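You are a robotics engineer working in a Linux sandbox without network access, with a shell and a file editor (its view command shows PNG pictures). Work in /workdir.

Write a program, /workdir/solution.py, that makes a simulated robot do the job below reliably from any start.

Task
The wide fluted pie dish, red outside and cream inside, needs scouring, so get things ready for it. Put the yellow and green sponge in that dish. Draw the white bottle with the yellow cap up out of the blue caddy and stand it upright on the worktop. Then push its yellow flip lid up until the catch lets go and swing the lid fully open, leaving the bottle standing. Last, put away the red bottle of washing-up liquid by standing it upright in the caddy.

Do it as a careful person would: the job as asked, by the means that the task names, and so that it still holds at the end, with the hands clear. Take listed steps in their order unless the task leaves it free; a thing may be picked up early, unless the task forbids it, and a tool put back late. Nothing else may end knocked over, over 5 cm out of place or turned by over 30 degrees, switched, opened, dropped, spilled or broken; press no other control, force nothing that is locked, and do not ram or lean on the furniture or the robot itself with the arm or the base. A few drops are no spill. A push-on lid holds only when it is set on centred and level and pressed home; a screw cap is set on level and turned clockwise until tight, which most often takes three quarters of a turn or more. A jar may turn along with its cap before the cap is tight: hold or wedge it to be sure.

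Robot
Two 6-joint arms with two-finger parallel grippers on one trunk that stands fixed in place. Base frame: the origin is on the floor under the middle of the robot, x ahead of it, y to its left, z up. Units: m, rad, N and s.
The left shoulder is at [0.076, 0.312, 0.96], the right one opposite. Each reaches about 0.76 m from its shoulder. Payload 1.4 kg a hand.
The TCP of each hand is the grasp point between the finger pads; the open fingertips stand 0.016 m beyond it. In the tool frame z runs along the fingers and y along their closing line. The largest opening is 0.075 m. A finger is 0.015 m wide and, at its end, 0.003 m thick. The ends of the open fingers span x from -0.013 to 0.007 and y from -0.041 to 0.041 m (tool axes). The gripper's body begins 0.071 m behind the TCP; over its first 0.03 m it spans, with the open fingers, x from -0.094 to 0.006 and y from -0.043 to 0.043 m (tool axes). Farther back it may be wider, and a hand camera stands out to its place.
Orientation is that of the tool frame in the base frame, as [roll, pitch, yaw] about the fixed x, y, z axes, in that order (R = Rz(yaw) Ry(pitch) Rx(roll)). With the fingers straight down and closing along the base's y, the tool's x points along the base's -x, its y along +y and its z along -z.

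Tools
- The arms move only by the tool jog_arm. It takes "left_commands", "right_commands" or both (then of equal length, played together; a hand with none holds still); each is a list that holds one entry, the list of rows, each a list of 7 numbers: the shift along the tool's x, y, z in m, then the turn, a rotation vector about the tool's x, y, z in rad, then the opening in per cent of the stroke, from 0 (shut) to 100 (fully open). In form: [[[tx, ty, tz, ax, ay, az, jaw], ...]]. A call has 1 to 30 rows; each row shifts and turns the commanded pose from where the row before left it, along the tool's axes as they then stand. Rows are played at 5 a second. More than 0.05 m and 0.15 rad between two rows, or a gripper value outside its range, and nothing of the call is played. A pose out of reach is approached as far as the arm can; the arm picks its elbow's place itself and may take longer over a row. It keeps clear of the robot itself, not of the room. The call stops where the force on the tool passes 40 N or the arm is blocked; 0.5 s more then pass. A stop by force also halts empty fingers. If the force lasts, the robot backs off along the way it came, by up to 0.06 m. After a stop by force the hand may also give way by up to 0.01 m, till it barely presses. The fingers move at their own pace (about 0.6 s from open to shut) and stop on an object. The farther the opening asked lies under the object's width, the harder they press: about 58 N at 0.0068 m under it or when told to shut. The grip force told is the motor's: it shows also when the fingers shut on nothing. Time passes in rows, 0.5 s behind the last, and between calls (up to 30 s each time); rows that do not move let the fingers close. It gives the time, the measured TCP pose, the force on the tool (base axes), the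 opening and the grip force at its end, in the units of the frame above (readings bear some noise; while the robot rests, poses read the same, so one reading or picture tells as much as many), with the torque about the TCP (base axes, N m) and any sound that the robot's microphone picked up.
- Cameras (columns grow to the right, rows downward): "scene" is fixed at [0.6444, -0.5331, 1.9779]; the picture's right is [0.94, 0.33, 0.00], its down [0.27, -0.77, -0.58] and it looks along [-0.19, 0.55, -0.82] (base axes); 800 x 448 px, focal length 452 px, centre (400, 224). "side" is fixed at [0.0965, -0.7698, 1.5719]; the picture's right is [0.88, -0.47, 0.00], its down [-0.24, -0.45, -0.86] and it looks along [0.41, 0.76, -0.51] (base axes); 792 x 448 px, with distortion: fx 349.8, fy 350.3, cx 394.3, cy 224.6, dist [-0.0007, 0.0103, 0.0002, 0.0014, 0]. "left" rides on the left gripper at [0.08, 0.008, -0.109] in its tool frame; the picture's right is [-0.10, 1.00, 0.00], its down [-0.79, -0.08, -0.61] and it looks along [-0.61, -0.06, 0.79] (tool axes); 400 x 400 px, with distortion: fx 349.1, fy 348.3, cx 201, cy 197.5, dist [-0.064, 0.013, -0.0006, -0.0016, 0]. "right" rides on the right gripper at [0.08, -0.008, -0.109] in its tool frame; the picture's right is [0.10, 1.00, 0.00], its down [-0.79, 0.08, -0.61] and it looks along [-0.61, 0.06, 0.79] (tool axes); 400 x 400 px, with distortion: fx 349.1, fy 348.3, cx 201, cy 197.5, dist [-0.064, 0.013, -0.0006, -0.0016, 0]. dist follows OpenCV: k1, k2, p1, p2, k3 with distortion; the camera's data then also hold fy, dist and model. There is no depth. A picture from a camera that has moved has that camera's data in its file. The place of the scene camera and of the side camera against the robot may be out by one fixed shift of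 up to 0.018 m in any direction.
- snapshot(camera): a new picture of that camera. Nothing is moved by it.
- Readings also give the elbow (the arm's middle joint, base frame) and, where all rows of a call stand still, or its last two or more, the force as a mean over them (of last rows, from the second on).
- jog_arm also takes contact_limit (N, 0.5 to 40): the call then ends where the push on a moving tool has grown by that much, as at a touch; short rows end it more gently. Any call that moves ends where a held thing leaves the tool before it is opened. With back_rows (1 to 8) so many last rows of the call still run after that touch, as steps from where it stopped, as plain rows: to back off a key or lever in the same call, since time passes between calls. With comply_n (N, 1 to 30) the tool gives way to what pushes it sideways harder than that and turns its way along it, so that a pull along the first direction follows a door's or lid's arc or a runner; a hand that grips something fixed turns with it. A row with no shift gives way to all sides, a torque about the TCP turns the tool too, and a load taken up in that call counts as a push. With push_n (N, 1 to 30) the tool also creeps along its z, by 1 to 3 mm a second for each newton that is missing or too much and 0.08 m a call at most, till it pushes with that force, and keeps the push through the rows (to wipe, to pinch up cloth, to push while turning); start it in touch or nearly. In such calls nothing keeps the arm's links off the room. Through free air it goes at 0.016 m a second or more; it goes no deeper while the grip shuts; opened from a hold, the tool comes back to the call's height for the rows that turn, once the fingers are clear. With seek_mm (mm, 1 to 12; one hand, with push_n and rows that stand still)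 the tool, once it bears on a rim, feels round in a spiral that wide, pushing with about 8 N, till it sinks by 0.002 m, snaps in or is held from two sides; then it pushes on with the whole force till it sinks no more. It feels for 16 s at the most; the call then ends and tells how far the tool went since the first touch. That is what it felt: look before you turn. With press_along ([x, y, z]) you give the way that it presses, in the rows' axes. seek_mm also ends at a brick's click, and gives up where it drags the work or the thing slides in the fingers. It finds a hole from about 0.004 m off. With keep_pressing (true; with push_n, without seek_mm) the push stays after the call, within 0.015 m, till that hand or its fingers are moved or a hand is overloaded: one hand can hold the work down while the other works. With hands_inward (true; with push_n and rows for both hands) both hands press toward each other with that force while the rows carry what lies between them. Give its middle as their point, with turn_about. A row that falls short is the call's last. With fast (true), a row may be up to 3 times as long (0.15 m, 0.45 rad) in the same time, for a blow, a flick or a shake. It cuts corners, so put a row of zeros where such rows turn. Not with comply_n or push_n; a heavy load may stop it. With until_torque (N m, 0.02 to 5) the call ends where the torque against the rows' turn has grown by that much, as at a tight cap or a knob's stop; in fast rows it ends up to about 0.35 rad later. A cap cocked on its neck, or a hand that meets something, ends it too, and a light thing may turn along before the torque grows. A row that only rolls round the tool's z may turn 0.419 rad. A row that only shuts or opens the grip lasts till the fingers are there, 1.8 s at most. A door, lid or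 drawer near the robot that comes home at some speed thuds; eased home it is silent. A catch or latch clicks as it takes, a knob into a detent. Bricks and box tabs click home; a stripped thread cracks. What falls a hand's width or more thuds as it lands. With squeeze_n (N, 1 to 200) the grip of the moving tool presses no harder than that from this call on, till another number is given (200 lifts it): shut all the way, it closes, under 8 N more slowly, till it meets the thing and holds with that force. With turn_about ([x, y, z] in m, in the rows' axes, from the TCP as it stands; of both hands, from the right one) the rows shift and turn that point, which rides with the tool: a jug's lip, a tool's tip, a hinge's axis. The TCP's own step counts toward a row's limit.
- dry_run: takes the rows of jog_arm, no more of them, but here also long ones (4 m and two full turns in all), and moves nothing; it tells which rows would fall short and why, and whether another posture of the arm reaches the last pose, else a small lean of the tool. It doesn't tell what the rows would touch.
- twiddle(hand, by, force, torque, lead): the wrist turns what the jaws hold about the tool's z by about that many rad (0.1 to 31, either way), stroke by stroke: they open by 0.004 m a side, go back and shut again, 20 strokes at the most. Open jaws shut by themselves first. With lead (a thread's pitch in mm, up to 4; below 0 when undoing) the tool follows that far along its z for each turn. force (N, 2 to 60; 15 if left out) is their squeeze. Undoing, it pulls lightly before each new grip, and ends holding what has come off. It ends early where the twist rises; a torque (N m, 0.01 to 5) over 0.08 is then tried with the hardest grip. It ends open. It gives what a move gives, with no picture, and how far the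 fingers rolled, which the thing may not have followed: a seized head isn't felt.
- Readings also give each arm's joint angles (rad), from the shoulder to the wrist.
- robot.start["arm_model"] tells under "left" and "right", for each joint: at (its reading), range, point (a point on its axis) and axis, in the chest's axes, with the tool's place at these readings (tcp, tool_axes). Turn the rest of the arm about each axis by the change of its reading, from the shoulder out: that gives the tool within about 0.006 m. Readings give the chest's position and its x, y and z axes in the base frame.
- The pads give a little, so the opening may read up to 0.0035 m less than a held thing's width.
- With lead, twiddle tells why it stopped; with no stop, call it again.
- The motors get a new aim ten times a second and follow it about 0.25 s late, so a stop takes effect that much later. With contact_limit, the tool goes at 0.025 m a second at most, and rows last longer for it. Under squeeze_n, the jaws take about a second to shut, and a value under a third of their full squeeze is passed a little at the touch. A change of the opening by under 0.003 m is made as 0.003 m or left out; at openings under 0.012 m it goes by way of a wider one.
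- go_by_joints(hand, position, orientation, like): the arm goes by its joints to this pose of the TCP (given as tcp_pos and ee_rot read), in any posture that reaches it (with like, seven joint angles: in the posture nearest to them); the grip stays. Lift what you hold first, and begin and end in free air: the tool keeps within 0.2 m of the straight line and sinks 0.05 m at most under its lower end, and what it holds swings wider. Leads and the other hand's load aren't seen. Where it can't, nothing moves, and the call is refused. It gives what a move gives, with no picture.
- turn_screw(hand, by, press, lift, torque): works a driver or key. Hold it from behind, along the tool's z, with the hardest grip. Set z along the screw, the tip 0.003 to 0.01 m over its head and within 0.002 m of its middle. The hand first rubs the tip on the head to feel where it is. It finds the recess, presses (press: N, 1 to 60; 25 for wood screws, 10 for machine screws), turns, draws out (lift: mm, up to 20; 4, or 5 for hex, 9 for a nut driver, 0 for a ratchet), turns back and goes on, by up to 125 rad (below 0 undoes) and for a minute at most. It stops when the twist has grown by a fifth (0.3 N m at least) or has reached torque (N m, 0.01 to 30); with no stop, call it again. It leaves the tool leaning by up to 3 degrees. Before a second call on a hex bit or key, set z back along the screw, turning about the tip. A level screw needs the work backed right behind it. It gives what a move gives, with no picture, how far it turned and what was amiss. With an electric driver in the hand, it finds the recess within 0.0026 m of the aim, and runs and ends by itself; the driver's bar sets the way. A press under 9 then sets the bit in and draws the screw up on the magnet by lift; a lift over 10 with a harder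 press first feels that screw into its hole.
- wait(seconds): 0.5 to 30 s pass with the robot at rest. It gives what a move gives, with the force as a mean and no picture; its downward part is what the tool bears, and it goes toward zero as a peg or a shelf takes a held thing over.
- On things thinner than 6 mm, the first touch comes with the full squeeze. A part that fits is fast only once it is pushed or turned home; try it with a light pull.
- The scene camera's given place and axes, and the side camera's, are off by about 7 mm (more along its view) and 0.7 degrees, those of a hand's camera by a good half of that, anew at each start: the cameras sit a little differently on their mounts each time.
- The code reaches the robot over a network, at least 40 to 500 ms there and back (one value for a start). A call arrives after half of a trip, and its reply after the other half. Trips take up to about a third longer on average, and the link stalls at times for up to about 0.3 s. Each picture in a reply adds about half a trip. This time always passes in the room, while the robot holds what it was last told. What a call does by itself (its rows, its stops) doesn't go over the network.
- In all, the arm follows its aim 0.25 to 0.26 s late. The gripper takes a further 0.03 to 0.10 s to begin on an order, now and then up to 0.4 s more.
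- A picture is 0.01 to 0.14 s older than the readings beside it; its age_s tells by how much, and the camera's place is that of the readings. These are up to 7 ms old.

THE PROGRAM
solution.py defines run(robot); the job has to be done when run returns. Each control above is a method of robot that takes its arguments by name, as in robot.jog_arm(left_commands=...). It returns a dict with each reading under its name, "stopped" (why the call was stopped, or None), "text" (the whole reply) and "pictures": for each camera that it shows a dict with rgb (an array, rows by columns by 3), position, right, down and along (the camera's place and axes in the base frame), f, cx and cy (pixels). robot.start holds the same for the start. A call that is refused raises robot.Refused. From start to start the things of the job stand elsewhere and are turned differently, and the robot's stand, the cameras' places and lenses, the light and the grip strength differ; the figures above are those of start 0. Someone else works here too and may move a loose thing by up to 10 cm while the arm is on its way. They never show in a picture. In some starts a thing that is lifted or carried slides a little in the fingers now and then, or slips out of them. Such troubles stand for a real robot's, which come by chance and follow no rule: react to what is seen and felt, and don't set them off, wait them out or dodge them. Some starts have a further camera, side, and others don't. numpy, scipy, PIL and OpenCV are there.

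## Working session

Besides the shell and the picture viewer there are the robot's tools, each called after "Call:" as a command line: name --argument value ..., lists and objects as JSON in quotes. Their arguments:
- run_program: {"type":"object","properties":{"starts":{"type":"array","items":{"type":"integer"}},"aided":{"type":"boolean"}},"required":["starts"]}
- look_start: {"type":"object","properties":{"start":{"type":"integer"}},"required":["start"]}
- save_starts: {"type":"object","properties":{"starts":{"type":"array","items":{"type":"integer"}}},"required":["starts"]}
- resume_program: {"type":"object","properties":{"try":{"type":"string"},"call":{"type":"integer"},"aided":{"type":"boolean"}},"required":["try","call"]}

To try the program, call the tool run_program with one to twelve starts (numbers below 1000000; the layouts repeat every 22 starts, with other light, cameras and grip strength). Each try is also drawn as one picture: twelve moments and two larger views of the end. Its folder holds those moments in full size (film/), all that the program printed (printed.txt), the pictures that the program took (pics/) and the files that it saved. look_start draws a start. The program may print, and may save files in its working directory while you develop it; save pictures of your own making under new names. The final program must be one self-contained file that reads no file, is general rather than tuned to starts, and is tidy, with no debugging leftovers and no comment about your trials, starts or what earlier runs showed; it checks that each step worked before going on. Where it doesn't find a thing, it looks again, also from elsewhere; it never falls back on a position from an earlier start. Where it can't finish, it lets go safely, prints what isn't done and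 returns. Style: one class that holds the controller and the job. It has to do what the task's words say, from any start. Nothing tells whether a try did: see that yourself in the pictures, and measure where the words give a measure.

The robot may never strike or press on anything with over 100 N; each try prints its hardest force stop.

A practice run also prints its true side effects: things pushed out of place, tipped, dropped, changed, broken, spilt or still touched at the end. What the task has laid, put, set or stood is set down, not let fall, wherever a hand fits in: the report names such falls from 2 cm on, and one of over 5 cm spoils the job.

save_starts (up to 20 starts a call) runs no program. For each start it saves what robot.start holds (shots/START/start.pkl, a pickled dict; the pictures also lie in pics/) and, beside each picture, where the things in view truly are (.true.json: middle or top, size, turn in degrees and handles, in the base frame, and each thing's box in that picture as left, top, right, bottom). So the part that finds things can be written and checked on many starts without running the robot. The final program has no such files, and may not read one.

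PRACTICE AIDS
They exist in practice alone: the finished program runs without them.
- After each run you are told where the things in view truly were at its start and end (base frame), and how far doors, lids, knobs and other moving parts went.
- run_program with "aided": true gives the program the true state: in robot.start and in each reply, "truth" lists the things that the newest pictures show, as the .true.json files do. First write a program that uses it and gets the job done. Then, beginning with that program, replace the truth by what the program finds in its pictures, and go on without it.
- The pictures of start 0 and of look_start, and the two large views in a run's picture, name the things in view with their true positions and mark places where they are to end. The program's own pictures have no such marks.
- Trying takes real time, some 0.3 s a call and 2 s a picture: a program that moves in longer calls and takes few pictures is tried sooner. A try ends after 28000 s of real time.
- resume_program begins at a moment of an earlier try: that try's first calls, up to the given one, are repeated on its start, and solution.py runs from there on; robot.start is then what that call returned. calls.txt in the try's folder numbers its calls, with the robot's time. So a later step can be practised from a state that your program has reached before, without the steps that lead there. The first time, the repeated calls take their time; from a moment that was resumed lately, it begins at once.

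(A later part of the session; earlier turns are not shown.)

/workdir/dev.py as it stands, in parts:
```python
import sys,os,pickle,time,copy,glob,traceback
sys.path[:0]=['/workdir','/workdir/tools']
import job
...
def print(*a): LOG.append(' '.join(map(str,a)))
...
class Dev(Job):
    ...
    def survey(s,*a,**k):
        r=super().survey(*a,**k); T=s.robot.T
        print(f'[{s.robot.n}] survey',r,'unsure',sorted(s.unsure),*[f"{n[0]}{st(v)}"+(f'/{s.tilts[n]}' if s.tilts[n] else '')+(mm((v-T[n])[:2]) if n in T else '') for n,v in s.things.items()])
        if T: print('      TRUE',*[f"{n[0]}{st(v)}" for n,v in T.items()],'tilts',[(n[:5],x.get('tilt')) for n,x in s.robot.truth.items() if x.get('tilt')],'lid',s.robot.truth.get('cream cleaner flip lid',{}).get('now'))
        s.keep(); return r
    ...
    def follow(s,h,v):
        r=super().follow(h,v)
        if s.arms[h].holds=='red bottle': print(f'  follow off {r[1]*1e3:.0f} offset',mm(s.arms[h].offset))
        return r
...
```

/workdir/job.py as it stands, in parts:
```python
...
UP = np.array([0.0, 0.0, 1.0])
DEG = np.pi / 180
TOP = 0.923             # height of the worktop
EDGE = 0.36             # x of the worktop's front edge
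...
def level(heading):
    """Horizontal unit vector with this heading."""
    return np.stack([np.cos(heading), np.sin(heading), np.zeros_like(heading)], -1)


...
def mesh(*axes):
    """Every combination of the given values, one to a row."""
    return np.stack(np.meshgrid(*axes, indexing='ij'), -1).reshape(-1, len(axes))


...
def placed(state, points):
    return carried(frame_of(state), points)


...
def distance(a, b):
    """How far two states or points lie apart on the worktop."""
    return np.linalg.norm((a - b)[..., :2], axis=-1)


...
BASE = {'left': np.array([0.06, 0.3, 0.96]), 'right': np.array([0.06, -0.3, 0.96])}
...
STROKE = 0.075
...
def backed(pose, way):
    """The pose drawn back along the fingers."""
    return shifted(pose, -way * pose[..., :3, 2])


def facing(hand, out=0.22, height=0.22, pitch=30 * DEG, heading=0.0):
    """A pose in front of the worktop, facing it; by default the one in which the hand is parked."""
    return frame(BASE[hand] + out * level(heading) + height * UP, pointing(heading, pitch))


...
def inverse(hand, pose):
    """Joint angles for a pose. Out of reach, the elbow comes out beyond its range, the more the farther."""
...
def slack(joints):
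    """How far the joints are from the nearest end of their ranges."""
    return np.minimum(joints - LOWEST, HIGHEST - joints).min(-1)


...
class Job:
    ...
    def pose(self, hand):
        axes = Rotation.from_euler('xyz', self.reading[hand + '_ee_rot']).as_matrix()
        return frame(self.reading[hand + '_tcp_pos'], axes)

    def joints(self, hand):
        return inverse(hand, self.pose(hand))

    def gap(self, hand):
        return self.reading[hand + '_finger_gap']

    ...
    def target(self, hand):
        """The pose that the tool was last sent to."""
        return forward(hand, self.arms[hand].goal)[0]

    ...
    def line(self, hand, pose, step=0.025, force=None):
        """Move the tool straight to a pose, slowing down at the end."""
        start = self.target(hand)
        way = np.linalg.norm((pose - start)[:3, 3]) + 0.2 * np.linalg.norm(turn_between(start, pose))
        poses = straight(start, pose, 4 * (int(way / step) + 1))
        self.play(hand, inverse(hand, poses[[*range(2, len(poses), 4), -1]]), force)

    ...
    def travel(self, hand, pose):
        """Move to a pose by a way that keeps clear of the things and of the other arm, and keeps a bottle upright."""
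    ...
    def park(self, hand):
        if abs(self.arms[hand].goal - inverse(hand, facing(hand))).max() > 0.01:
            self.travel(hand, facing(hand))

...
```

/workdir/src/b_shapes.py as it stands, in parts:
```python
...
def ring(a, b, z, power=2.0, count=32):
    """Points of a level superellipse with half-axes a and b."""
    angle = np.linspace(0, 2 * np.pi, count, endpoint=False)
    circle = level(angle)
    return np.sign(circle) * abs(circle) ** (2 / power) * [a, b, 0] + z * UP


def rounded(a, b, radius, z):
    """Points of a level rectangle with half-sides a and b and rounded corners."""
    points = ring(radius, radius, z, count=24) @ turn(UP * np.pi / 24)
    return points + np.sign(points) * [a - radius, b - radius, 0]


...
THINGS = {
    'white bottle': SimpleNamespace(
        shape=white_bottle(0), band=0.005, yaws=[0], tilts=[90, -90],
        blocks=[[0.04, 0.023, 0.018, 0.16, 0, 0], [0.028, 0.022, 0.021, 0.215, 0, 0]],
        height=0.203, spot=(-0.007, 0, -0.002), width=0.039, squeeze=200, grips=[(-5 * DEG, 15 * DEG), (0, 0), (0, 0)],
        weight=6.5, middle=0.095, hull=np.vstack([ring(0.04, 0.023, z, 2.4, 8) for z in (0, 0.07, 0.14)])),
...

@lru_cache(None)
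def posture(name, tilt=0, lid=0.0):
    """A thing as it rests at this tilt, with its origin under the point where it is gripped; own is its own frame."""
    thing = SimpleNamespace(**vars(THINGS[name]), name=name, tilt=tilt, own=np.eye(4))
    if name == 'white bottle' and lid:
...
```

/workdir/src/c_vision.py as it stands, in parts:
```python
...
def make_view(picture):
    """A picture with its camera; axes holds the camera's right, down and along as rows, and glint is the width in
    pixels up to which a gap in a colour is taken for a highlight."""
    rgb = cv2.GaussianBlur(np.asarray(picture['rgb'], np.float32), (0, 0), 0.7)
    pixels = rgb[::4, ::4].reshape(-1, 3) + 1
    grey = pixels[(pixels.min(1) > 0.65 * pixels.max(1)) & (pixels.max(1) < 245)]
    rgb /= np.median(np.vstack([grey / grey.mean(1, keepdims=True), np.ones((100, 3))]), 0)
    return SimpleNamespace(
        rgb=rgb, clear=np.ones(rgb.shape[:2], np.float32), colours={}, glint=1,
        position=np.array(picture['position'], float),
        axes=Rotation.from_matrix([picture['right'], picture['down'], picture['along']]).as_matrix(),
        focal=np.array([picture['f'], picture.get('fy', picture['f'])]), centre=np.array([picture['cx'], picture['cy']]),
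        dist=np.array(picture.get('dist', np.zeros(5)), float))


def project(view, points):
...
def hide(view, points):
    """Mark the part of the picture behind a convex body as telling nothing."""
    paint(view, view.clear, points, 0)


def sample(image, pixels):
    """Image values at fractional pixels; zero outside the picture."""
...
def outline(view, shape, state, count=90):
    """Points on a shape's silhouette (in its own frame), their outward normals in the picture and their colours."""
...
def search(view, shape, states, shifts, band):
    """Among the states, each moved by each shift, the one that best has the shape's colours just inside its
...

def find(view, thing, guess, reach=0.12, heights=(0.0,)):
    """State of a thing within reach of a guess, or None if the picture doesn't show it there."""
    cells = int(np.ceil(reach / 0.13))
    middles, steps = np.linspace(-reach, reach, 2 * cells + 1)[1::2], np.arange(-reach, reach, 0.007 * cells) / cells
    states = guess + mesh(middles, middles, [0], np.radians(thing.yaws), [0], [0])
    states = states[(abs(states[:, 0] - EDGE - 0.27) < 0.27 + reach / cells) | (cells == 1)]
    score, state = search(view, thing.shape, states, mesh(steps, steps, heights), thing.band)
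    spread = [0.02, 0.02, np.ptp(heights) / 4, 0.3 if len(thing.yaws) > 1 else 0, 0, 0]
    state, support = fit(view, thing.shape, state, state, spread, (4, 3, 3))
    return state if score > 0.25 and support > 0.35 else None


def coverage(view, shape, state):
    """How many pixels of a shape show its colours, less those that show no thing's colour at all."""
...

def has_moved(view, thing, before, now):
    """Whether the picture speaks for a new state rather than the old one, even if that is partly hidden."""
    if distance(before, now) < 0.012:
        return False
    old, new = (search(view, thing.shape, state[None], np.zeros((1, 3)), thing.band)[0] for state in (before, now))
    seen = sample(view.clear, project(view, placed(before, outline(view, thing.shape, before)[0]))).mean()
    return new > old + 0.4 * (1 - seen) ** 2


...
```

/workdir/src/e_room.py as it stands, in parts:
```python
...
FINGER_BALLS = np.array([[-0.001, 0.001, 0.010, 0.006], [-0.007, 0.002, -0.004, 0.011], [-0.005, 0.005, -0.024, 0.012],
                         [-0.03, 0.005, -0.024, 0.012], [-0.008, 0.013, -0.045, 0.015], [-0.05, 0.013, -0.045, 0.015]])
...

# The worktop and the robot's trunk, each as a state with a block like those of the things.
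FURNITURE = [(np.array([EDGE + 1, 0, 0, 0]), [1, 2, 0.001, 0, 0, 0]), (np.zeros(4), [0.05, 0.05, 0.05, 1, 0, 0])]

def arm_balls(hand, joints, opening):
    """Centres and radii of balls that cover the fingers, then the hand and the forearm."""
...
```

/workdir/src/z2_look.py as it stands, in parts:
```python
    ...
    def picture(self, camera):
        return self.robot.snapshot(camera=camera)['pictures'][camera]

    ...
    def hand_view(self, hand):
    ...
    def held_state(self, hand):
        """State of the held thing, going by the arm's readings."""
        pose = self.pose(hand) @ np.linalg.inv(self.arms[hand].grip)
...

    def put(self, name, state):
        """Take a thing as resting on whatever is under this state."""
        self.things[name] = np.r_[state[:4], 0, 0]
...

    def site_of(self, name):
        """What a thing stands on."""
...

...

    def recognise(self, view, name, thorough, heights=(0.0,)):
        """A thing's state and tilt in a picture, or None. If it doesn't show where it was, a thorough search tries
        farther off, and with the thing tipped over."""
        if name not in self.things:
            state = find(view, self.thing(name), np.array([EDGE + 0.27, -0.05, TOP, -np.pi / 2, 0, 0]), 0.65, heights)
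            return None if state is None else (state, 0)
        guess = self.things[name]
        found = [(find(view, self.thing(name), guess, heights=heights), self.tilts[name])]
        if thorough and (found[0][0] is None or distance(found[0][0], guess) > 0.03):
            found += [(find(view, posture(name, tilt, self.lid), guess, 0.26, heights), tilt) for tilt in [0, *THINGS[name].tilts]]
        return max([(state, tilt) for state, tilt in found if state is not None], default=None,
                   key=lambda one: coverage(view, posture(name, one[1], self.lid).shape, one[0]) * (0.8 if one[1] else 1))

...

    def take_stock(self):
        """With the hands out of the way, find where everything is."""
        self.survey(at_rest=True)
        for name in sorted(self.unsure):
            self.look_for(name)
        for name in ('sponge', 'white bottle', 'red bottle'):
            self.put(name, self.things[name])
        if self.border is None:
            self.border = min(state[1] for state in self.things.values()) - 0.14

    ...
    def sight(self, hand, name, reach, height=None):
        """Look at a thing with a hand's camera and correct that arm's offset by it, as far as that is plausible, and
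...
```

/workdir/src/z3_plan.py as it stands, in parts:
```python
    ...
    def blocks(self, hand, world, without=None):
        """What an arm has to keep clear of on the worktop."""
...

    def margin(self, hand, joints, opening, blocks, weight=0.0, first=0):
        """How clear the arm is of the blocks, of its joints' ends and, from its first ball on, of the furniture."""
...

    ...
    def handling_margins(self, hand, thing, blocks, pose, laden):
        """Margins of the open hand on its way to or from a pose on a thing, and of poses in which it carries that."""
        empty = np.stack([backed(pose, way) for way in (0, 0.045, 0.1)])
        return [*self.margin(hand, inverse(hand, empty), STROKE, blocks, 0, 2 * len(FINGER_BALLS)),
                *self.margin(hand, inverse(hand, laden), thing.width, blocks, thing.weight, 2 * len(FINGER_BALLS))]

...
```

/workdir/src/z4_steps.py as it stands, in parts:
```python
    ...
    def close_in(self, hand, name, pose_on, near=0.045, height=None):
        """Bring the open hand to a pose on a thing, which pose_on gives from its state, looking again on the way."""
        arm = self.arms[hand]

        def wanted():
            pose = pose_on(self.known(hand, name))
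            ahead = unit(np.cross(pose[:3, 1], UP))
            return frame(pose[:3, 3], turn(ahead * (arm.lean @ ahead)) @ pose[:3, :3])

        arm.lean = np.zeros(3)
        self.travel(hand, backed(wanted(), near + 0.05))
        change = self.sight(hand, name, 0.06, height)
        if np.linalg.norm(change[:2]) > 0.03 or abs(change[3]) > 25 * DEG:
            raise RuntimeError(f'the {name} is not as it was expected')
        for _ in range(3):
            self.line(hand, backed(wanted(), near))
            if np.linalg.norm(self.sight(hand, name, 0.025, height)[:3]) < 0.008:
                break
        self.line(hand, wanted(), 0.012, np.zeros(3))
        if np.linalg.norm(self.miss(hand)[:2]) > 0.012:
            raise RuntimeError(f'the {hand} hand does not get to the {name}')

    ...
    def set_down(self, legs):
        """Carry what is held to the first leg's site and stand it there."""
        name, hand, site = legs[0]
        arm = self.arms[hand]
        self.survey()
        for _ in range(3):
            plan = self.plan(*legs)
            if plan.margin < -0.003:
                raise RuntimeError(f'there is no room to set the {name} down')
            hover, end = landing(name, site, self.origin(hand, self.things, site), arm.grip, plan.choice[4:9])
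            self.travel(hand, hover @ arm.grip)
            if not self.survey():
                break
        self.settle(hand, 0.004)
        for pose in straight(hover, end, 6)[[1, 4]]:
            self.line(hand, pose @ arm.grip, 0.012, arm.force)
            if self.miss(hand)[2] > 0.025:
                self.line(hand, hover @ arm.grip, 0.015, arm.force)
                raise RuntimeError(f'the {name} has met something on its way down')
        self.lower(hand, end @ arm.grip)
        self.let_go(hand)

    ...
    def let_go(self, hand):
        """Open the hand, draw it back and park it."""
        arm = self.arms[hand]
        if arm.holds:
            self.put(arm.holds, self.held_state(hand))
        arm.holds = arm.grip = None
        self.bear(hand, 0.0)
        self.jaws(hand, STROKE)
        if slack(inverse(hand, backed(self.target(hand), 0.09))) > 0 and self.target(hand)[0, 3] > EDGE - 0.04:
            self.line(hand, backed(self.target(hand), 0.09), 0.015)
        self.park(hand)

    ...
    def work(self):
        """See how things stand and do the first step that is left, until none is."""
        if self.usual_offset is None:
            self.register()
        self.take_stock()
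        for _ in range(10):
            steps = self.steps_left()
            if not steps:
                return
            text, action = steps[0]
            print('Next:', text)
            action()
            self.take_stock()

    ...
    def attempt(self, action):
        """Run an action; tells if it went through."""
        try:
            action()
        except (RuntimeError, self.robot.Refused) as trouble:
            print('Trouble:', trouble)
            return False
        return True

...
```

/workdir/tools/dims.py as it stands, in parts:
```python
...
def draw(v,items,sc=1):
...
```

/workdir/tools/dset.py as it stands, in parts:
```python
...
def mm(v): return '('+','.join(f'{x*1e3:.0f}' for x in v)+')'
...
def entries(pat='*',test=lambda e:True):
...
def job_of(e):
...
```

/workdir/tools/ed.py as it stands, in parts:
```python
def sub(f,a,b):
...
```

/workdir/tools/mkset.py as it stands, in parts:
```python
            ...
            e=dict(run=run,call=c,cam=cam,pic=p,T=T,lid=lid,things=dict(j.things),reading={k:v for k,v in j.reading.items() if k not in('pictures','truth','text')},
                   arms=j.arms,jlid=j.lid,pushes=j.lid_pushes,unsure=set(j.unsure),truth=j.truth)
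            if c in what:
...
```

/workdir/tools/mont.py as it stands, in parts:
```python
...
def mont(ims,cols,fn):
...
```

```bash
cd /workdir && cp -r src src_v33 && cat > /tmp/e.py <<'E'
import sys,re; sys.path.insert(0,'/workdir/tools')
from ed import sub
s=open('/workdir/src/z2_look.py').read()
a=s.index('    def recognise(self'); b=s.index('    def take_stock(self')
s=s[:a]+'''    def screened(self, view, name, wholly=False):
        """The view without the bottles that may hide a thing; wholly, without anything else that it may be taken for."""
        view, own = SimpleNamespace(**{**vars(view), 'clear': view.clear.copy()}), self.things.get(name)
        states = {other: state for other, state in self.things.items() if other not in self.unsure}
        states.update({arm.holds: self.held_state(hand) for hand, arm in self.arms.items() if arm.holds})
        site = self.site_of(name) if len(self.things) == len(THINGS) else None
        for other, state in states.items():
            behind = name in BOTTLES and own is not None and distance(own, view.position) < distance(state, view.position)
            if other != name and (other in BOTTLES and not behind or wholly and other != site):
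                for block in self.thing(other).blocks:
                    hide(view, placed(state, around(block, view.error)))
        return view

    def recognise(self, view, name, thorough):
        """A thing's state and tilt in a picture, or None. If it doesn't show where it was, a thorough search tries
        farther off, and with the thing tipped over."""
        guess, rest = self.things.get(name), self.screened(view, name, name not in ('caddy', 'dish'))
        if guess is None:
            found = [(find(rest, self.thing(name), np.array([EDGE + 0.27, -0.05, TOP, -np.pi / 2, 0, 0]), 0.65), 0)]
        else:
            found = [(find(view, self.thing(name), guess), self.tilts[name])]
            if thorough and (found[0][0] is None or distance(found[0][0], guess) > 0.03):
                found += [(find(rest, posture(name, tilt, self.lid), guess, 0.26), tilt) for tilt in [0, *THINGS[name].tilts]]
        return max([(state, tilt) for state, tilt in found if state is not None], default=None,
                   key=lambda one: coverage(view, posture(name, one[1], self.lid).shape, one[0]) * (0.8 if one[1] else 1))

    def survey(self, at_rest=False):
        """Look for changes with the scene camera. Gives the farthest that anything is off its expected place."""
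        view = make_view(self.picture('scene'))
        disc = ring(1, 1, 0, count=12) @ view.axes
        for hand, arm in self.arms.items():
            for centre, radius in zip(*arm_balls(hand, self.joints(hand), self.gap(hand))):
                hide(view, centre - arm.offset + (radius + 0.008) * disc)
        held = {arm.holds: hand for hand, arm in self.arms.items()}
        names = sorted(BOTTLES, key=lambda name: distance(self.things.get(name, view.position), view.position))
        return max(self.follow(held[name], view) if name in held else self.check(name, view, at_rest)
                   for name in [*names, 'caddy', 'dish', 'sponge'])

    def check(self, name, view, at_rest):
        """Bring a thing up to date with the scene camera's view, and give how far it has moved. If that shows it as
        before, it stays as it is known, since a hand's camera may have seen it better."""
        view, thing, before = self.screened(view, name), self.thing(name), self.shown.get(name)
        due = at_rest and (name in self.unsure or in_sight(view, thing.shape, self.things[name]) > 0.5)
        found = self.recognise(view, name, due)
        if found and (before is None or found[1] != before[1] or has_moved(view, thing, before[0], found[0])):
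            way = distance(self.things.get(name, found[0]), found[0])
            self.shown[name], self.things[name], self.tilts[name] = found, found[0].copy(), found[1]
            self.unsure.discard(name)
            return way
        if before and due and not found:
            self.doubt(name)
        return 0.0

    def doubt(self, name):
        """Take a thing's place as unknown until any camera shows it."""
        self.unsure.add(name)
        self.shown.pop(name, None)

    def follow(self, hand, view):
        """Keep track of the held thing, and give how far off the scene camera shows it. Only the red bottle shows
        well enough in the hand to correct the arm's offset by it."""
        arm, name, state = self.arms[hand], self.arms[hand].holds, self.held_state(hand)
        seen = find(view, self.thing(name), state, 0.05) if name == 'red bottle' else None
        off = np.zeros(3) if seen is None else (state - seen)[:3]
        arm.offset = arm.offset + off
        self.put(name, self.held_state(hand))
        return np.linalg.norm(off)

    def look_for(self, name):
        """Search the worktop for a thing with the hands' cameras, beginning toward where it was."""
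        last = self.things.get(name, np.array([EDGE + 0.1, -0.2, TOP]))[:3]
        looks = [(hand, inward * angle * DEG) for hand, inward in (('right', 1), ('left', -1)) for angle in (0, 25, 50)]
        for hand, heading in sorted(looks, key=lambda look: distance(BASE[look[0]] + 0.45 * level(look[1]), last)):
            self.travel(hand, facing(hand, 0.26, 0.16, 60 * DEG, heading))
            view = self.hand_view(hand)
            view.position, view.error = view.position - self.arms[hand].offset, 0.025
            found = self.recognise(self.screened(view, name), name, True)
            if found:
                self.things[name], self.tilts[name] = found
                self.unsure.discard(name)
            self.park(hand)
            if found:
                return
        self.doubt(name)
        raise RuntimeError(f'the {name} is nowhere to be seen')

'''+s[b:]
open('/workdir/src/z2_look.py','w').write(s)
sub('z2_look.py','''for name in ('sponge', 'white bottle', 'red bottle'):
            self.put''','''for name in ('sponge', *BOTTLES):
            self.put''')
sub('b_shapes.py','''

@lru_cache(None)
def posture''','''BOTTLES = 'white bottle', 'red bottle'


def around(block, margin):
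    """Points whose hull holds a block with this much to spare."""
    length, width, corner, height, wall, middle = block
    sizes = np.add([length, width, corner], margin + wall / 2)
    return np.vstack([rounded(*sizes, -margin), rounded(*sizes, height + margin)]) + [0, middle, 0]


@lru_cache(None)
def posture''')
sub('c_vision.py','''    """A picture with its camera; axes holds the camera's right, down and along as rows, and glint is the width in
    pixels up to which a gap in a colour is taken for a highlight."""''','''    """A picture with its camera. axes holds the camera's right, down and along as rows; error is how far off it may
    show a known thing; glint is the width in pixels up to which a gap in a colour is taken for a highlight."""''')
sub('c_vision.py','colours={}, glint=1,','colours={}, error=0.003, glint=1,')
sub('c_vision.py','def find(view, thing, guess, reach=0.12, heights=(0.0,)):','def find(view, thing, guess, reach=0.12):')
sub('c_vision.py','''    score, state = search(view, thing.shape, states, mesh(steps, steps, heights), thing.band)''','''    heights = np.array([-1, 0, 1]) * view.error if view.error > 0.01 else [0.0]
    score, state = search(view, thing.shape, states, mesh(steps, steps, heights), thing.band)''')
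sub('c_vision.py','''    seen = sample(view.clear, project(view, placed(before, outline(view, thing.shape, before)[0]))).mean()
    return new > old + 0.4 * (1 - seen) ** 2''','''    return new > old + 0.4 * (1 - in_sight(view, thing.shape, before)) ** 2''')
sub('c_vision.py','''def has_moved(''','''def in_sight(view, shape, state):
    """The share of a shape's silhouette that nothing is known to hide."""
    return sample(view.clear, project(view, placed(state, outline(view, shape, state)[0]))).mean()


def has_moved(''')
sub('z4_steps.py','''        change = self.sight(hand, name, 0.06, height)
        if np.linalg.norm(change[:2]) > 0.03 or abs(change[3]) > 25 * DEG:''','''        if self.survey() > 0.025:
            raise RuntimeError('something has been moved')
        change = self.sight(hand, name, 0.06, height)
        if np.linalg.norm(change[:2]) > 0.06 or abs(change[3]) > 25 * DEG:''')
sub('z4_steps.py','''            if not self.survey():
                break''','''            if self.survey() < 0.008:
                break''')
sub('z4_steps.py','''        if slack(inverse(hand, backed(self.target(hand), 0.09))) > 0 and self.target(hand)[0, 3] > EDGE - 0.04:
            self.line(hand, backed(self.target(hand), 0.09), 0.015)
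''','''        if self.target(hand)[0, 3] > EDGE - 0.04:
            ways = np.linspace(0, 0.09, 7)
            poses = backed(self.target(hand), ways[:, None])
            margins = self.margin(hand, inverse(hand, poses), STROKE, self.blocks(hand, self.things), 0, FINGERS)
            self.line(hand, poses[np.argmax(np.minimum(margins, 0.02) + 0.1 * ways)], 0.015)
''')
s=open('/workdir/src/z3_plan.py').read().replace('2 * len(FINGER_BALLS)','FINGERS'); open('/workdir/src/z3_plan.py','w').write(s)
sub('e_room.py','''
# The worktop and the robot's trunk''','''FINGERS = 2 * len(FINGER_BALLS)

# The worktop and the robot's trunk''')
sub('z4_steps.py','''        for _ in range(10):
            if self.attempt(self.work)''','''        for _ in range(15):
            if self.attempt(self.work)''')
sub('/workdir/dev.py',"f'  follow off {r[1]*1e3:.0f} offset'","f'  follow off {r*1e3:.0f} offset'")
sub('/workdir/dev.py',"survey',r,'unsure'","survey {r*1e3:.0f}','unsure'")
sub('/workdir/tools/mock3.py',"        return False\n    def sight","        return 0.0\n    def sight")
E
python3 /tmp/e.py && tools/devsol.sh && cd tools && export OMP_NUM_THREADS=1 && (python3 mkset.py ../runs/033* > /tmp/b.txt & python3 s2.py 0 40 > /tmp/a.txt; wait); cat /tmp/b.txt; cat /tmp/a.txt | sed 's/\[(.*)\]//' | cut -c1-170; cat sv.py replay.py
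```

```text
033_start14 34
033_start16 35
033_start17 25
033_start18 39
033_start19 38
033_start20 26
033_start21 26
033_start34 35
0  dish( -3,  7,  0) caddy(  1, 14,  0) white( -1, 14, -0) red( -0,  9, -2) sponge( -1, 11,  0) 0.1 4.1
1  dish( 17, 23,  0) caddy( 11, 21,  1) white( 15, 16, -0) red( 12, 17, -4) sponge( 11, 16,  1) 0.1 4.1
2  dish( 15,-59,  0) caddy(  4,-37,  2) white(  2,-54, -0) red( -0,-63, -2) sponge( -2,-54,  1) 0.1 4.1
3  dish( -8,  4,  0) caddy( -5, -3, -0) white( -5, -6,  0) red MISSING sponge( -3,  1,  1) 0.1 4.6
4  dish( 17, -2,  0) caddy( 11, -2,  0) white( 12, -5, -0) red( 10, -6,  6) sponge( 11, -5, -0) 0.1 4.0
5  dish( 28,-28,  0) caddy( 28, -8, -0) white( 30,-19, -0) red( 27,-24,  8) sponge( 25,-18,  0) 0.1 4.0
6  dish( -4, -1,  0) caddy( -7, -3, -0) white( -4, -9, -0) red( -6, -8, -2) sponge(-10, -8,  1) 0.1 4.2
7  dish(  4, -0,  0) caddy(  9,  8, -0) white(  7, 15, -0) red(  5,  3,  3) sponge(  5,  5, -0) 0.1 4.5
8  dish(  2,  1,  0) caddy(  5,  7,  0) white(  3,  9,  0) red(  4,  3, -1) sponge(  5,  1, -0) 0.1 3.8
9  dish(-20, 25,  0) caddy(-24, 25,  0) white(-18, 25,  0) red(-18, 19,  1) sponge(-22, 22,  1) 0.1 4.1
10  dish(-16, -9,  0) caddy(-15,-11, -1) white(-14,-15, -0) red(-18,-13,-10) sponge(-18,-12,  1) 0.1 4.0
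11  dish( 18, 13,  0) caddy( 15, 22, -0) white( 17, 23,  0) red( 12, 16,  0) sponge( 13, 18, -0) 0.1 4.1
12  dish( 14,-11,  0) caddy( 13,-11, -1) white(  9,-14, -0) red(  3,-13, 15) sponge(  5, -8, -0) 0.1 5.3
13  dish( -3,-17,  0) caddy(  3,-17, -1) white(  4,-19, -0) red( -5,-20, -4) sponge( -2,-18,  0) 0.1 5.1
14  dish( -3, 13,  0) caddy( -1,  6, -0) white(  1,  5, -0) red( -1, 11,  1) sponge(  0,  7,  1) 0.1 4.3
15  dish( 21,  7,  0) caddy( 18,  5,  0) white( 19, -3, -0) red( 20,  0,  2) sponge( 18,  1,  1) 0.1 4.6
16  dish(  7, 38,  0) caddy(  5, 23,  0) white(  7, 25, -0) red(  8, 41, -8) sponge( 11, 33,  0) 0.1 4.1
17  dish(  6,-17,  0) caddy( 11,-12, -0) white( 11,-13, -0) red(  8,-13, -1) sponge(  9,-11, -0) 0.1 4.2
18  dish( -8,  9,  0) caddy( -6, 24, -0) white( -7, 27,  0) red( -8, 11, -1) sponge( -9, 14,  0) 0.1 3.9
19  dish(  1, 16,  0) caddy(  0, 38,  1) white(  4, 50,  0) red(  1, 27,  3) sponge( -1, 31, -0) 0.1 4.5
20  dish( 11,-29,  0) caddy(  6,-18, -0) white(  7,-24, -0) red(  4,-30, -2) sponge(  4,-24, -0) 0.1 5.1
21  dish( 13, 25,  0) caddy(  7, 42, -1) white(  2, 49, -0) red(  3, 28,  1) sponge(  2, 35, -1) 0.1 4.7
22  dish(  0, 11,  0) caddy( -7,  8,  1) white(-11,  6,  0) red( -4,  4, 10) sponge( -7,  7,  1) 0.1 4.8
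23  dish(  7, -7,  0) caddy(  6, -6,  0) white(  8, -3,  0) red(  8, -3, -2) sponge(  6, -3, -0) 0.1 4.1
24  dish( 18,  2,  0) caddy( 16,  2,  0) white( 16, -2, -0) red( 16,  5,  6) sponge( 15,  1,  2) 0.1 5.2
25  dish(  0, -1,  0) caddy( -1, 11, -0) white( -2, 14, -0) red( -3,  4,  2) sponge( -3,  5,  1) 0.1 5.0
26  dish( -2, -9,  0) caddy( -1, -9, -1) white( -1,-14, -0) red( -7,-12,-10) sponge( -6,-12, -0) 0.1 4.4
27  dish( 28,-43,  0) caddy( 18,-26,  0) white( 18,-40, -0) red( 15,-59,  9) sponge( 13,-45,  1) 0.1 4.6
28  dish( 15,-16,  0) caddy(  9, -6, -0) white( 13,-19, -0) red(  8,-23, -5) sponge(  5,-17,  1) 0.1 5.9
29  dish(  6,  1,  0) caddy(  4, 12, -0) white(  3, 14, -0) red(  0,  3, -2) sponge(  0,  8, -0) 0.1 5.1
30  dish(  3,-19,  0) caddy(  3,-21, -1) white(  3,-22, -0) red( -4,-20, -2) sponge( -2,-20,  0) 0.1 6.7
31  dish(-15,  8,  0) caddy(-19, 23,  1) white(-16, 28,  0) red(-14, 12,  2) sponge(-16, 17, -0) 0.2 6.0
32  dish( 27, -9,  0) caddy( 26, -5, -0) white( 24, -4,  0) red( 20, -4, -3) sponge( 24, -5,  1) 0.1 5.8
33  dish( 19,-10,  0) caddy( 24, -3, -0) white( 28,-10, -0) red( 22,-12, -2) sponge( 21, -9, -0) 0.1 6.1
34  dish(  1,-37,  0) caddy( -2,-20, -0) white( -6,-29, -0) red( -8,-31, 11) sponge MISSING 0.1 6.4
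35  dish( -8, -4,  0) caddy( -3, -0,  0) white(  1, -3, -0) red( -4, -4,  2) sponge( -4, -3,  1) 0.1 6.3
36  dish(-13, -5,  0) caddy(-16,-11, -0) white(-16,-15,  0) red(-16,-11, -3) sponge(-18,-13,  0) 0.1 6.8
37  dish( -3, -8,  0) caddy( -8,-11,  0) white( -8,-17,  0) red( -7,-15,  2) sponge( -9,-15, -1) 0.1 6.7
38  dish( 12, 24,  0) caddy( 11, 40,  0) white( 12, 42,  0) red(  6, 29, -3) sponge(  7, 33,  1) 0.1 6.4
39  dish( 12,-25,  0) caddy(  9,-12, -2) white( 13,-22, -0) red(  8,-38, -1) sponge(  4,-25,  0) 0.1 6.3
"""sv.py [pat]: redo the surveys of the data set; prints what looks wrong"""
from dset import *
TN={'white bottle':'cream cleaner','red bottle':'washing-up liquid'}
scores={}; of=job.find
def f2(v,th,g,*a):
    r=of(v,th,g,*a); got.setdefault(th.name,[]).append((th.tilt,round(float(r[0]),2))); return r
job.find=f2
for e in entries(sys.argv[1] if len(sys.argv)>1 else '02[1-9]*',lambda e:e['cam']=='scene'):
    j=job_of(e); T=e['T']; held=[a.holds for a in j.arms.values() if a.holds]; got={}
    j.shown=e.get('shown') or {n:(v.copy(),0) for n,v in j.things.items() if n not in j.unsure}; j.tilts.update(e.get('tilts',{})); old=copy.deepcopy(j.things)
    t=time.time(); ch=j.survey(not held); t=time.time()-t
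    ref=np.median([(j.things[n]-T[n])[:2] for n in j.things if n in T],0); o=[]
    for n in THINGS:
        if n in held: continue
        tt=e['truth'].get(TN.get(n,n),{}).get('tilt') or 0
        if not held and n in got: scores.setdefault(n,[]).append(got[n][0][1])
        if n in j.unsure: o.append(f'{n} UNSURE {got[n]}')
        elif j.tilts[n] or tt>10: o.append(f'{n} tilt {j.tilts[n]} true {tt} {j.things[n].round(3)} {got[n]}')
        elif n in T and np.linalg.norm((j.things[n]-T[n])[:2]-ref)>0.022: o.append(f'{n} OFF {mm((j.things[n]-T[n])[:2]-ref)} {got[n]}')
        elif held and distance(old[n],j.things[n])>0: o.append(f'{n} moved {mm((j.things[n]-old[n])[:2])} err {mm((j.things[n]-T[n])[:2]-ref)}')
        elif len(got[n])>1: o.append(f'{n[0]}:{got[n][0][1]}/{max(s for t,s in got[n] if t) if any(t for t,s in got[n]) else 0}')
    if o: print(e['run'],e['call'],held,f'{t:.0f}s',*o,flush=True)
for n,v in scores.items(): print(n,np.percentile(v,[0,5,25,50,100]))
"""iterate over the snapshots of a dev run: yields (call, camera, Job with the state just before, truth states, lid)"""
from dims import *
import copy,job,re,os
KEY=dict(white='white bottle',red='red bottle')
def mm(v): return '('+','.join(f'{x*1e3:.0f}' for x in v)+')'
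class R:
    class Refused(Exception): pass
def shots(run):
    d=(glob.glob(f'/workdir/runs/{run}')+glob.glob(f'/workdir/runs/{run}*'))[0]; S=pickle.load(open(d+'/states.pkl','rb')); L=pickle.load(open(d+'/log.pkl','rb'))
    files=sorted(f for f in glob.glob(d+'/pics/*.png') if not os.path.basename(f).startswith('000'))
    calls=[int(l.split()[0]) for l in open(d+'/calls.txt') if 'snapshot' in l]
    first=min(S); calls=[c for c in calls if c>first]; files=files[-len(calls):]
    truth={}; reps=dict(L); done=-1
    for c,f in zip(calls,files):
        for n,rep in L:
            if n<=c and rep.get('truth'):
                t=rep['truth']
                for x in (t['things'] if isinstance(t,dict) else t): truth[x['name']]=x
        T={KEY.get(k,k):v for k,v in states(list(truth.values())).items()}
        k=max(n for n in S if n<c); old=copy.deepcopy(S[k]); r=R(); r.start=old['reading']; j=Job(r)
        arms=old.pop('arms')
        for h in arms: j.arms[h].__dict__.update(arms[h].__dict__)
        j.__dict__.update(old)
        p=json.load(open(f[:-4]+'.json')); p['rgb']=cv2.imread(f)[:,:,::-1].copy(); j.picture=lambda c,p=p:p; j.truth=dict(truth)
        yield c,f[:-4].split('_')[-1],j,T,truth.get('cream cleaner flip lid',{}).get('now')
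```

```bash
cd /workdir && cat > /tmp/e.py <<'E'
import sys,re; sys.path.insert(0,'/workdir/tools')
from ed import sub
sub('z2_look.py','''        site = self.site_of(name) if len(self.things) == len(THINGS) else None
''','')
sub('z2_look.py','wholly and other != site',"wholly and other != 'caddy'")
sub('z2_look.py',"name not in ('caddy', 'dish'))","name in BOTTLES)")
sub('z2_look.py','wholly, without anything else that it may be taken for','wholly, without all that may be taken for a bottle')
sub('/workdir/tools/mkset.py',"truth=j.truth)","truth=j.truth,shown=j.shown,tilts=j.tilts,usual=j.usual_offset)")
E
python3 /tmp/e.py; tools/devsol.sh; rm data/033*; cd tools; python3 mkset.py ../runs/033* >/dev/null; cat > sv.py <<'E'
"""sv.py [pat]: redo the surveys of the data set; prints what looks wrong"""
from dset import *
TN={'white bottle':'cream cleaner','red bottle':'washing-up liquid'}
of=job.find
def f2(v,th,g,*a):
    r=of(v,th,g,*a); got.setdefault(th.name,[]).append((th.tilt,None if r is None else round(float(coverage(v,th.shape,r))))); return r
job.find=f2; n_=0
for pat in sys.argv[1:]:
  for e in entries(pat,lambda e:e['cam']=='scene'):
    j=job_of(e); T=e['T']; held=[a.holds for a in j.arms.values() if a.holds]; got={}; n_+=1
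    j.shown=copy.deepcopy(e.get('shown')) or {n:(v.copy(),0) for n,v in j.things.items() if n not in j.unsure}; j.tilts.update(e.get('tilts',{})); old=copy.deepcopy(j.things); un=set(j.unsure)
    rest=not held and all(j.pose(h)[0,3]<0.3 for h in BASE)
    t=time.time(); ch=j.survey(rest); t=time.time()-t
    if not T: continue
    ref=np.median([(j.things[n]-T[n])[:2] for n in j.things if n in T],0); o=[]
    for n in THINGS:
        if n in held: continue
        tt=e['truth'].get(TN.get(n,n),{}).get('tilt') or 0
        if n in j.unsure: o.append(f'{n} UNSURE {got[n]}')
        elif j.tilts[n] or tt>10: o.append(f'{n} tilt {j.tilts[n]} true {tt} {j.things[n].round(3)} {got[n]}')
        elif n in T and np.linalg.norm((j.things[n]-T[n])[:2]-ref)>0.025: o.append(f'{n} OFF {mm((j.things[n]-T[n])[:2]-ref)} {got[n]}')
        elif n in old and n not in un and distance(old[n],j.things[n])>0: o.append(f'{n} moved {mm((j.things[n]-old[n])[:2])} err {mm((j.things[n]-T[n])[:2]-ref)}')
        elif len(got[n])>1 or got[n][0][1] is None: o.append(f'{n[0]}:{got[n]}')
    if o: print(e['run'],e['call'],held,f'{t:.0f}s',*o,flush=True)
print(n_)
E
export OMP_NUM_THREADS=1; (python3 sv.py '033*' > /tmp/a.txt & python3 sv.py '02[12]*' > /tmp/b.txt; wait); cat /tmp/a.txt /tmp/b.txt | cut -c1-220
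```

```text
Traceback (most recent call last):
  File "/workdir/tools/sv.py", line 13, in <module>
    t=time.time(); ch=j.survey(rest); t=time.time()-t
                      ~~~~~~~~^^^^^^
  File "/workdir/job.py", line 1018, in survey
    names = sorted(BOTTLES, key=lambda name: distance(self.things.get(name, view.position), view.position))
  File "/workdir/job.py", line 1018, in <lambda>
    names = sorted(BOTTLES, key=lambda name: distance(self.things.get(name, view.position), view.position))
                                             ~~~~~~~~^^^^^^^^^^^^^^^^^^^^^^^^^^^^^^^^^^^^^^^^^^^^^^^^^^^^^
  File "/workdir/job.py", line 84, in distance
    return np.linalg.norm((a - b)[..., :2], axis=-1)
                           ~~^~~
ValueError: operands could not be broadcast together with shapes (6,) (3,) 
Traceback (most recent call last):
  File "/workdir/tools/sv.py", line 13, in <module>
    t=time.time(); ch=j.survey(rest); t=time.time()-t
                      ~~~~~~~~^^^^^^
  File "/workdir/job.py", line 1018, in survey
    names = sorted(BOTTLES, key=lambda name: distance(self.things.get(name, view.position), view.position))
  File "/workdir/job.py", line 1018, in <lambda>
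    names = sorted(BOTTLES, key=lambda name: distance(self.things.get(name, view.position), view.position))
                                             ~~~~~~~~^^^^^^^^^^^^^^^^^^^^^^^^^^^^^^^^^^^^^^^^^^^^^^^^^^^^^
  File "/workdir/job.py", line 84, in distance
    return np.linalg.norm((a - b)[..., :2], axis=-1)
                           ~~^~~
ValueError: operands could not be broadcast together with shapes (6,) (3,) 
```

```bash
cd /workdir && python3 - <<'E'
import sys; sys.path.insert(0,'/workdir/tools')
from ed import sub
sub('a_geom.py','np.linalg.norm((a - b)[..., :2], axis=-1)','np.linalg.norm(a[..., :2] - b[..., :2], axis=-1)')
sub('z2_look.py',"np.array([EDGE + 0.1, -0.2, TOP]))[:3]","np.array([EDGE + 0.1, -0.2]))")
E
tools/devsol.sh; cd tools; export OMP_NUM_THREADS=1; (python3 sv.py '033*' > /tmp/a.txt & python3 sv.py '02[12]*' > /tmp/b.txt; wait); cat /tmp/a.txt /tmp/b.txt | cut -c1-220
```

```text
033_start14 68 [] 4s w:[(0, 854), (0, 853), (90, -992), (-90, 577)]
033_start14 133 ['red bottle'] 0s s:[(0, None)]
033_start16 59 [] 5s r:[(0, 613), (0, 625), (90, 500), (-90, 282)]
033_start16 70 ['white bottle'] 1s r:[(0, None)]
033_start16 134 ['red bottle'] 0s w:[(0, None)]
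033_start16 148 [] 5s r:[(0, 350), (0, 361), (90, 195), (-90, 138)]
033_start17 47 ['white bottle'] 1s r:[(0, None)]
033_start17 103 ['red bottle'] 1s w:[(0, None)]
033_start18 18 ['red bottle'] 1s s:[(0, None)]
033_start18 66 [] 4s w:[(0, 492), (0, 495), (90, 337), (-90, 132)]
033_start18 82 [] 4s w:[(0, 483), (0, 482), (90, 266), (-90, -659)]
033_start18 98 [] 4s w:[(0, 449), (0, 451), (90, 103), (-90, -655)]
033_start19 18 ['red bottle'] 1s s:[(0, None)]
033_start19 24 ['red bottle'] 1s caddy OFF (0,28) [(0, 2475)]
033_start19 26 ['red bottle'] 0s caddy OFF (0,28) [(0, 3183)]
033_start19 34 [] 5s r:[(0, 1202), (0, 1205), (90, None), (-90, 785)] caddy moved (-1,-20) err (-2,2)
033_start19 52 ['sponge'] 0s caddy moved (6,22) err (3,24)
033_start19 54 ['sponge'] 0s caddy moved (-6,-22) err (-3,2)
033_start19 80 ['white bottle'] 1s caddy moved (5,22) err (0,24)
033_start19 93 [] 1s caddy moved (-6,-22) err (-7,13) dish moved (14,4) err (8,-5)
033_start19 103 [] 1s caddy OFF (-8,34) [(0, 11061), (0, 11046)]
033_start20 18 ['sponge'] 0s r:[(0, None)]
033_start20 39 ['white bottle'] 1s r:[(0, None)]
033_start20 46 ['white bottle'] 1s r:[(0, None)]
033_start20 99 ['red bottle'] 1s w:[(0, None)]
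033_start20 103 ['red bottle'] 1s w:[(0, None)]
033_start21 20 ['sponge'] 1s r:[(0, None)]
033_start34 5 [] 9s sponge UNSURE [(0, None)]
033_start34 9 [] 3s sponge UNSURE [(0, None)]
033_start34 96 [] 1s red bottle moved (3,19) err (0,10)
033_start34 112 ['red bottle'] 1s w:[(0, None)]
033_start34 133 [] 6s red bottle tilt 90 true 0 [ 0.604 -0.173  0.931 -2.04   0.     0.   ] [(90, None), (0, None), (90, None), (-90, None)] s:[(0, None)]
033_start34 142 [] 12s red bottle tilt 90 true 0 [ 0.604 -0.173  0.931 -2.04   0.     0.   ] [(90, None), (0, None), (90, None), (-90, None)] sponge tilt -90 true 0 [ 0.521 -0.021  0.923 -0.817  0.     0.   ] [(-90, None
033_start34 148 [] 11s red bottle tilt 90 true 0 [ 0.604 -0.173  0.931 -2.04   0.     0.   ] [(90, None), (0, None), (90, None), (-90, None)] sponge tilt -90 true 0 [ 0.521 -0.021  0.923 -0.817  0.     0.   ] [(-90, None
033_start34 154 [] 11s red bottle tilt 90 true 0 [ 0.604 -0.173  0.931 -2.04   0.     0.   ] [(90, None), (0, None), (90, None), (-90, None)] sponge tilt -90 true 0 [ 0.521 -0.021  0.923 -0.817  0.     0.   ] [(-90, None
033_start34 160 [] 12s red bottle tilt 90 true 0 [ 0.604 -0.173  0.931 -2.04   0.     0.   ] [(90, None), (0, None), (90, None), (-90, None)] sponge tilt -90 true 0 [ 0.521 -0.021  0.923 -0.817  0.     0.   ] [(-90, None
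128
021_start14 142 [] 8s white bottle tilt -90 true 0 [ 0.515 -0.29   0.923 -2.553 -0.    -0.   ] [(0, 375), (0, 455), (90, -1050), (-90, 604)] red bottle tilt 90 true 90 [ 0.432 -0.294  0.923 -0.344  0.    -0.   ] [(0, Non
021_start14 149 [] 4s white bottle OFF (45,-21) [(0, 377)] red bottle tilt 90 true 90 [ 0.432 -0.294  0.923 -0.343  0.    -0.   ] [(0, None), (0, None), (90, 425), (-90, None)]
021_start14 152 [] 5s white bottle OFF (45,-21) [(0, 373)] red bottle tilt 90 true 90 [ 0.432 -0.294  0.923 -0.343  0.    -0.   ] [(0, None), (0, None), (90, 426), (-90, None)]
021_start3 46 ['sponge'] 1s caddy OFF (0,-35) [(0, 27370)]
021_start3 48 ['sponge'] 1s caddy OFF (0,-35) [(0, 26987)]
021_start3 56 [] 1s caddy OFF (1,-35) [(0, 27056)]
021_start3 65 ['white bottle'] 1s caddy OFF (1,-32) [(0, 29131)] sponge moved (-0,-15) err (-1,-1)
021_start3 67 ['white bottle'] 1s caddy moved (0,29) err (1,-6) sponge moved (-0,-15) err (-1,-4)
021_start3 69 ['white bottle'] 1s sponge moved (-0,-15) err (-1,-4)
021_start3 77 [] 1s sponge moved (-1,-15) err (-1,-4)
021_start3 117 ['red bottle'] 1s w:[(0, None)]
021_start3 119 ['red bottle'] 1s w:[(0, None)]
021_start3 121 ['red bottle'] 1s w:[(0, None)]
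021_start34 5 [] 7s sponge UNSURE [(0, None)]
021_start34 8 [] 4s sponge UNSURE [(0, None)]
021_start34 11 [] 3s sponge UNSURE [(0, None)]
021_start34 14 [] 3s sponge UNSURE [(0, None)]
021_start34 17 [] 4s sponge UNSURE [(0, None)]
021_start34 20 [] 4s sponge UNSURE [(0, None)]
021_start4 18 ['sponge'] 1s r:[(0, None)]
021_start4 20 ['sponge'] 0s r:[(0, None)]
021_start4 39 ['white bottle'] 1s sponge moved (8,-11) err (2,0)
021_start4 47 [] 1s sponge moved (8,-11) err (2,0)
021_start4 88 ['red bottle'] 1s w:[(0, None)] s:[(0, None)]
021_start4 90 ['red bottle'] 1s w:[(0, None)] s:[(0, None)]
022_start10 56 ['white bottle'] 1s r:[(0, None)] sponge moved (2,-16) err (-7,-3)
022_start10 58 ['white bottle'] 1s sponge moved (3,-12) err (-4,-1)
022_start10 67 [] 1s sponge moved (4,-12) err (-3,0)
022_start10 107 ['red bottle'] 1s w:[(0, None)]
022_start10 109 ['red bottle'] 1s w:[(0, None)]
022_start11 37 ['white bottle'] 1s sponge moved (20,14) err (4,2)
022_start11 39 ['white bottle'] 1s sponge moved (20,13) err (4,0)
022_start11 49 [] 1s sponge moved (20,13) err (4,2)
022_start13 18 ['sponge'] 1s r:[(0, None)]
022_start13 37 [] 1s sponge moved (8,-19) err (0,-8)
022_start13 50 ['white bottle'] 1s dish moved (-1,12) err (2,0)
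022_start13 55 ['white bottle'] 1s r:[(0, None)] dish moved (-1,12) err (2,1)
022_start13 57 ['white bottle'] 1s r:[(0, None)] dish moved (-1,12) err (2,1)
022_start13 67 [] 1s dish moved (-1,12) err (0,0)
022_start13 113 ['red bottle'] 1s w:[(0, None)]
022_start13 118 ['red bottle'] 1s white bottle OFF (113,0) [(0, 119)] s:[(0, None)]
022_start13 120 ['red bottle'] 1s white bottle OFF (112,0) [(0, 1132)] s:[(0, None)]
022_start13 122 ['red bottle'] 1s w:[(0, None)]
022_start15 37 ['white bottle'] 1s r:[(0, None)] s:[(0, None)]
022_start15 39 ['white bottle'] 1s r:[(0, None)] sponge moved (5,-15) err (5,0)
022_start15 48 [] 1s sponge moved (5,-15) err (5,0)
022_start15 90 ['red bottle'] 1s w:[(0, None)] s:[(0, None)]
022_start34 5 [] 9s sponge UNSURE [(0, None)]
022_start34 9 [] 6s sponge UNSURE [(0, None), (0, None), (90, None), (-90, None), (180, None)]
022_start34 15 [] 6s sponge UNSURE [(0, None), (0, None), (90, None), (-90, None), (180, None)]
022_start34 26 [] 6s white bottle moved (-24,-2) err (-21,0) sponge UNSURE [(0, None), (0, None), (90, None), (-90, None), (180, None)]
022_start34 33 [] 1s white bottle OFF (-24,6) [(0, 565)] sponge OFF (-1,-26) [(0, None)]
022_start34 40 [] 4s w:[(0, 407), (0, None), (90, 117), (-90, 164)] s:[(0, None)]
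022_start34 47 [] 10s white bottle moved (38,-20) err (10,-8) sponge tilt -90 true 0 [ 0.415 -0.167  0.923  1.589  0.    -0.   ] [(0, None), (0, None), (90, None), (-90, 135), (180, None)]
022_start6 37 [] 6s s:[(0, 1243), (0, 1243), (90, 401), (-90, 1155), (180, 547)]
022_start6 50 [] 1s sponge moved (8,-24) err (-0,0)
022_start6 112 ['red bottle'] 1s w:[(0, None)]
022_start8 20 ['sponge'] 0s r:[(0, None)]
159
```

```bash
cd /workdir/tools && cat > svp.py <<'E'
"""svp.py run:call ... : draw what find gives for every thing"""
from dset import *
ims=[]
for a in sys.argv[2:]:
    run,c=a.split(':'); e=next(entries(run,lambda e:e['call']==int(c)))
    j=job_of(e); j.shown=copy.deepcopy(e.get('shown')) or {n:(v.copy(),0) for n,v in j.things.items() if n not in j.unsure}
    of=job.find; got=[]
    def f2(v,th,g,*a):
        r=of(v,th,g,*a)
        if th.name==sys.argv[1] and r is not None: got.append((v,th,r))
        return r
    job.find=f2; j.survey(False); job.find=of
    v,th,r=got[0]; im=draw(v,[(th.shape,r)],3); u=project(v,r[:3]+0.08*UP)*3; x,y=int(np.clip(u[0]-400,0,1600)),int(np.clip(u[1]-350,0,644))
    ims.append(im[y:y+700,x:x+800]); print(a,r,e['T'].get(th.name))
mont(ims,2,'/workdir/view/p.png')
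E
python3 svp.py caddy 033_start19:24 033_start19:34 021_start3:46 021_start3:67; cp ../view/p.png ../view/q.png;  python3 svp.py 'white bottle' 022_start13:118 022_start13:120
```

```text
033_start19:24 [ 0.5367  0.2987  0.923  -1.5633  0.      0.    ] [ 0.537   0.24    0.923  -1.5708  0.      0.    ]
033_start19:34 [ 0.5362  0.2786  0.923  -1.5627  0.      0.    ] [ 0.537   0.24    0.923  -1.5708  0.      0.    ]
021_start3:46 [ 0.5949  0.2912  0.923  -1.5762  0.     -0.    ] [ 0.6     0.316   0.923  -1.5708  0.      0.    ]
021_start3:67 [ 0.595   0.313   0.923  -1.5771  0.     -0.    ] [ 0.6     0.316   0.923  -1.5708  0.      0.    ]
022_start13:118 [ 0.578  -0.0825  0.923  -1.1196 -0.      0.    ] [ 0.462 -0.065  0.923 -1.117  0.     0.   ]
022_start13:120 [ 0.4594 -0.0756  0.923  -1.1196 -0.      0.    ] [ 0.462 -0.065  0.923 -1.117  0.     0.   ]
```

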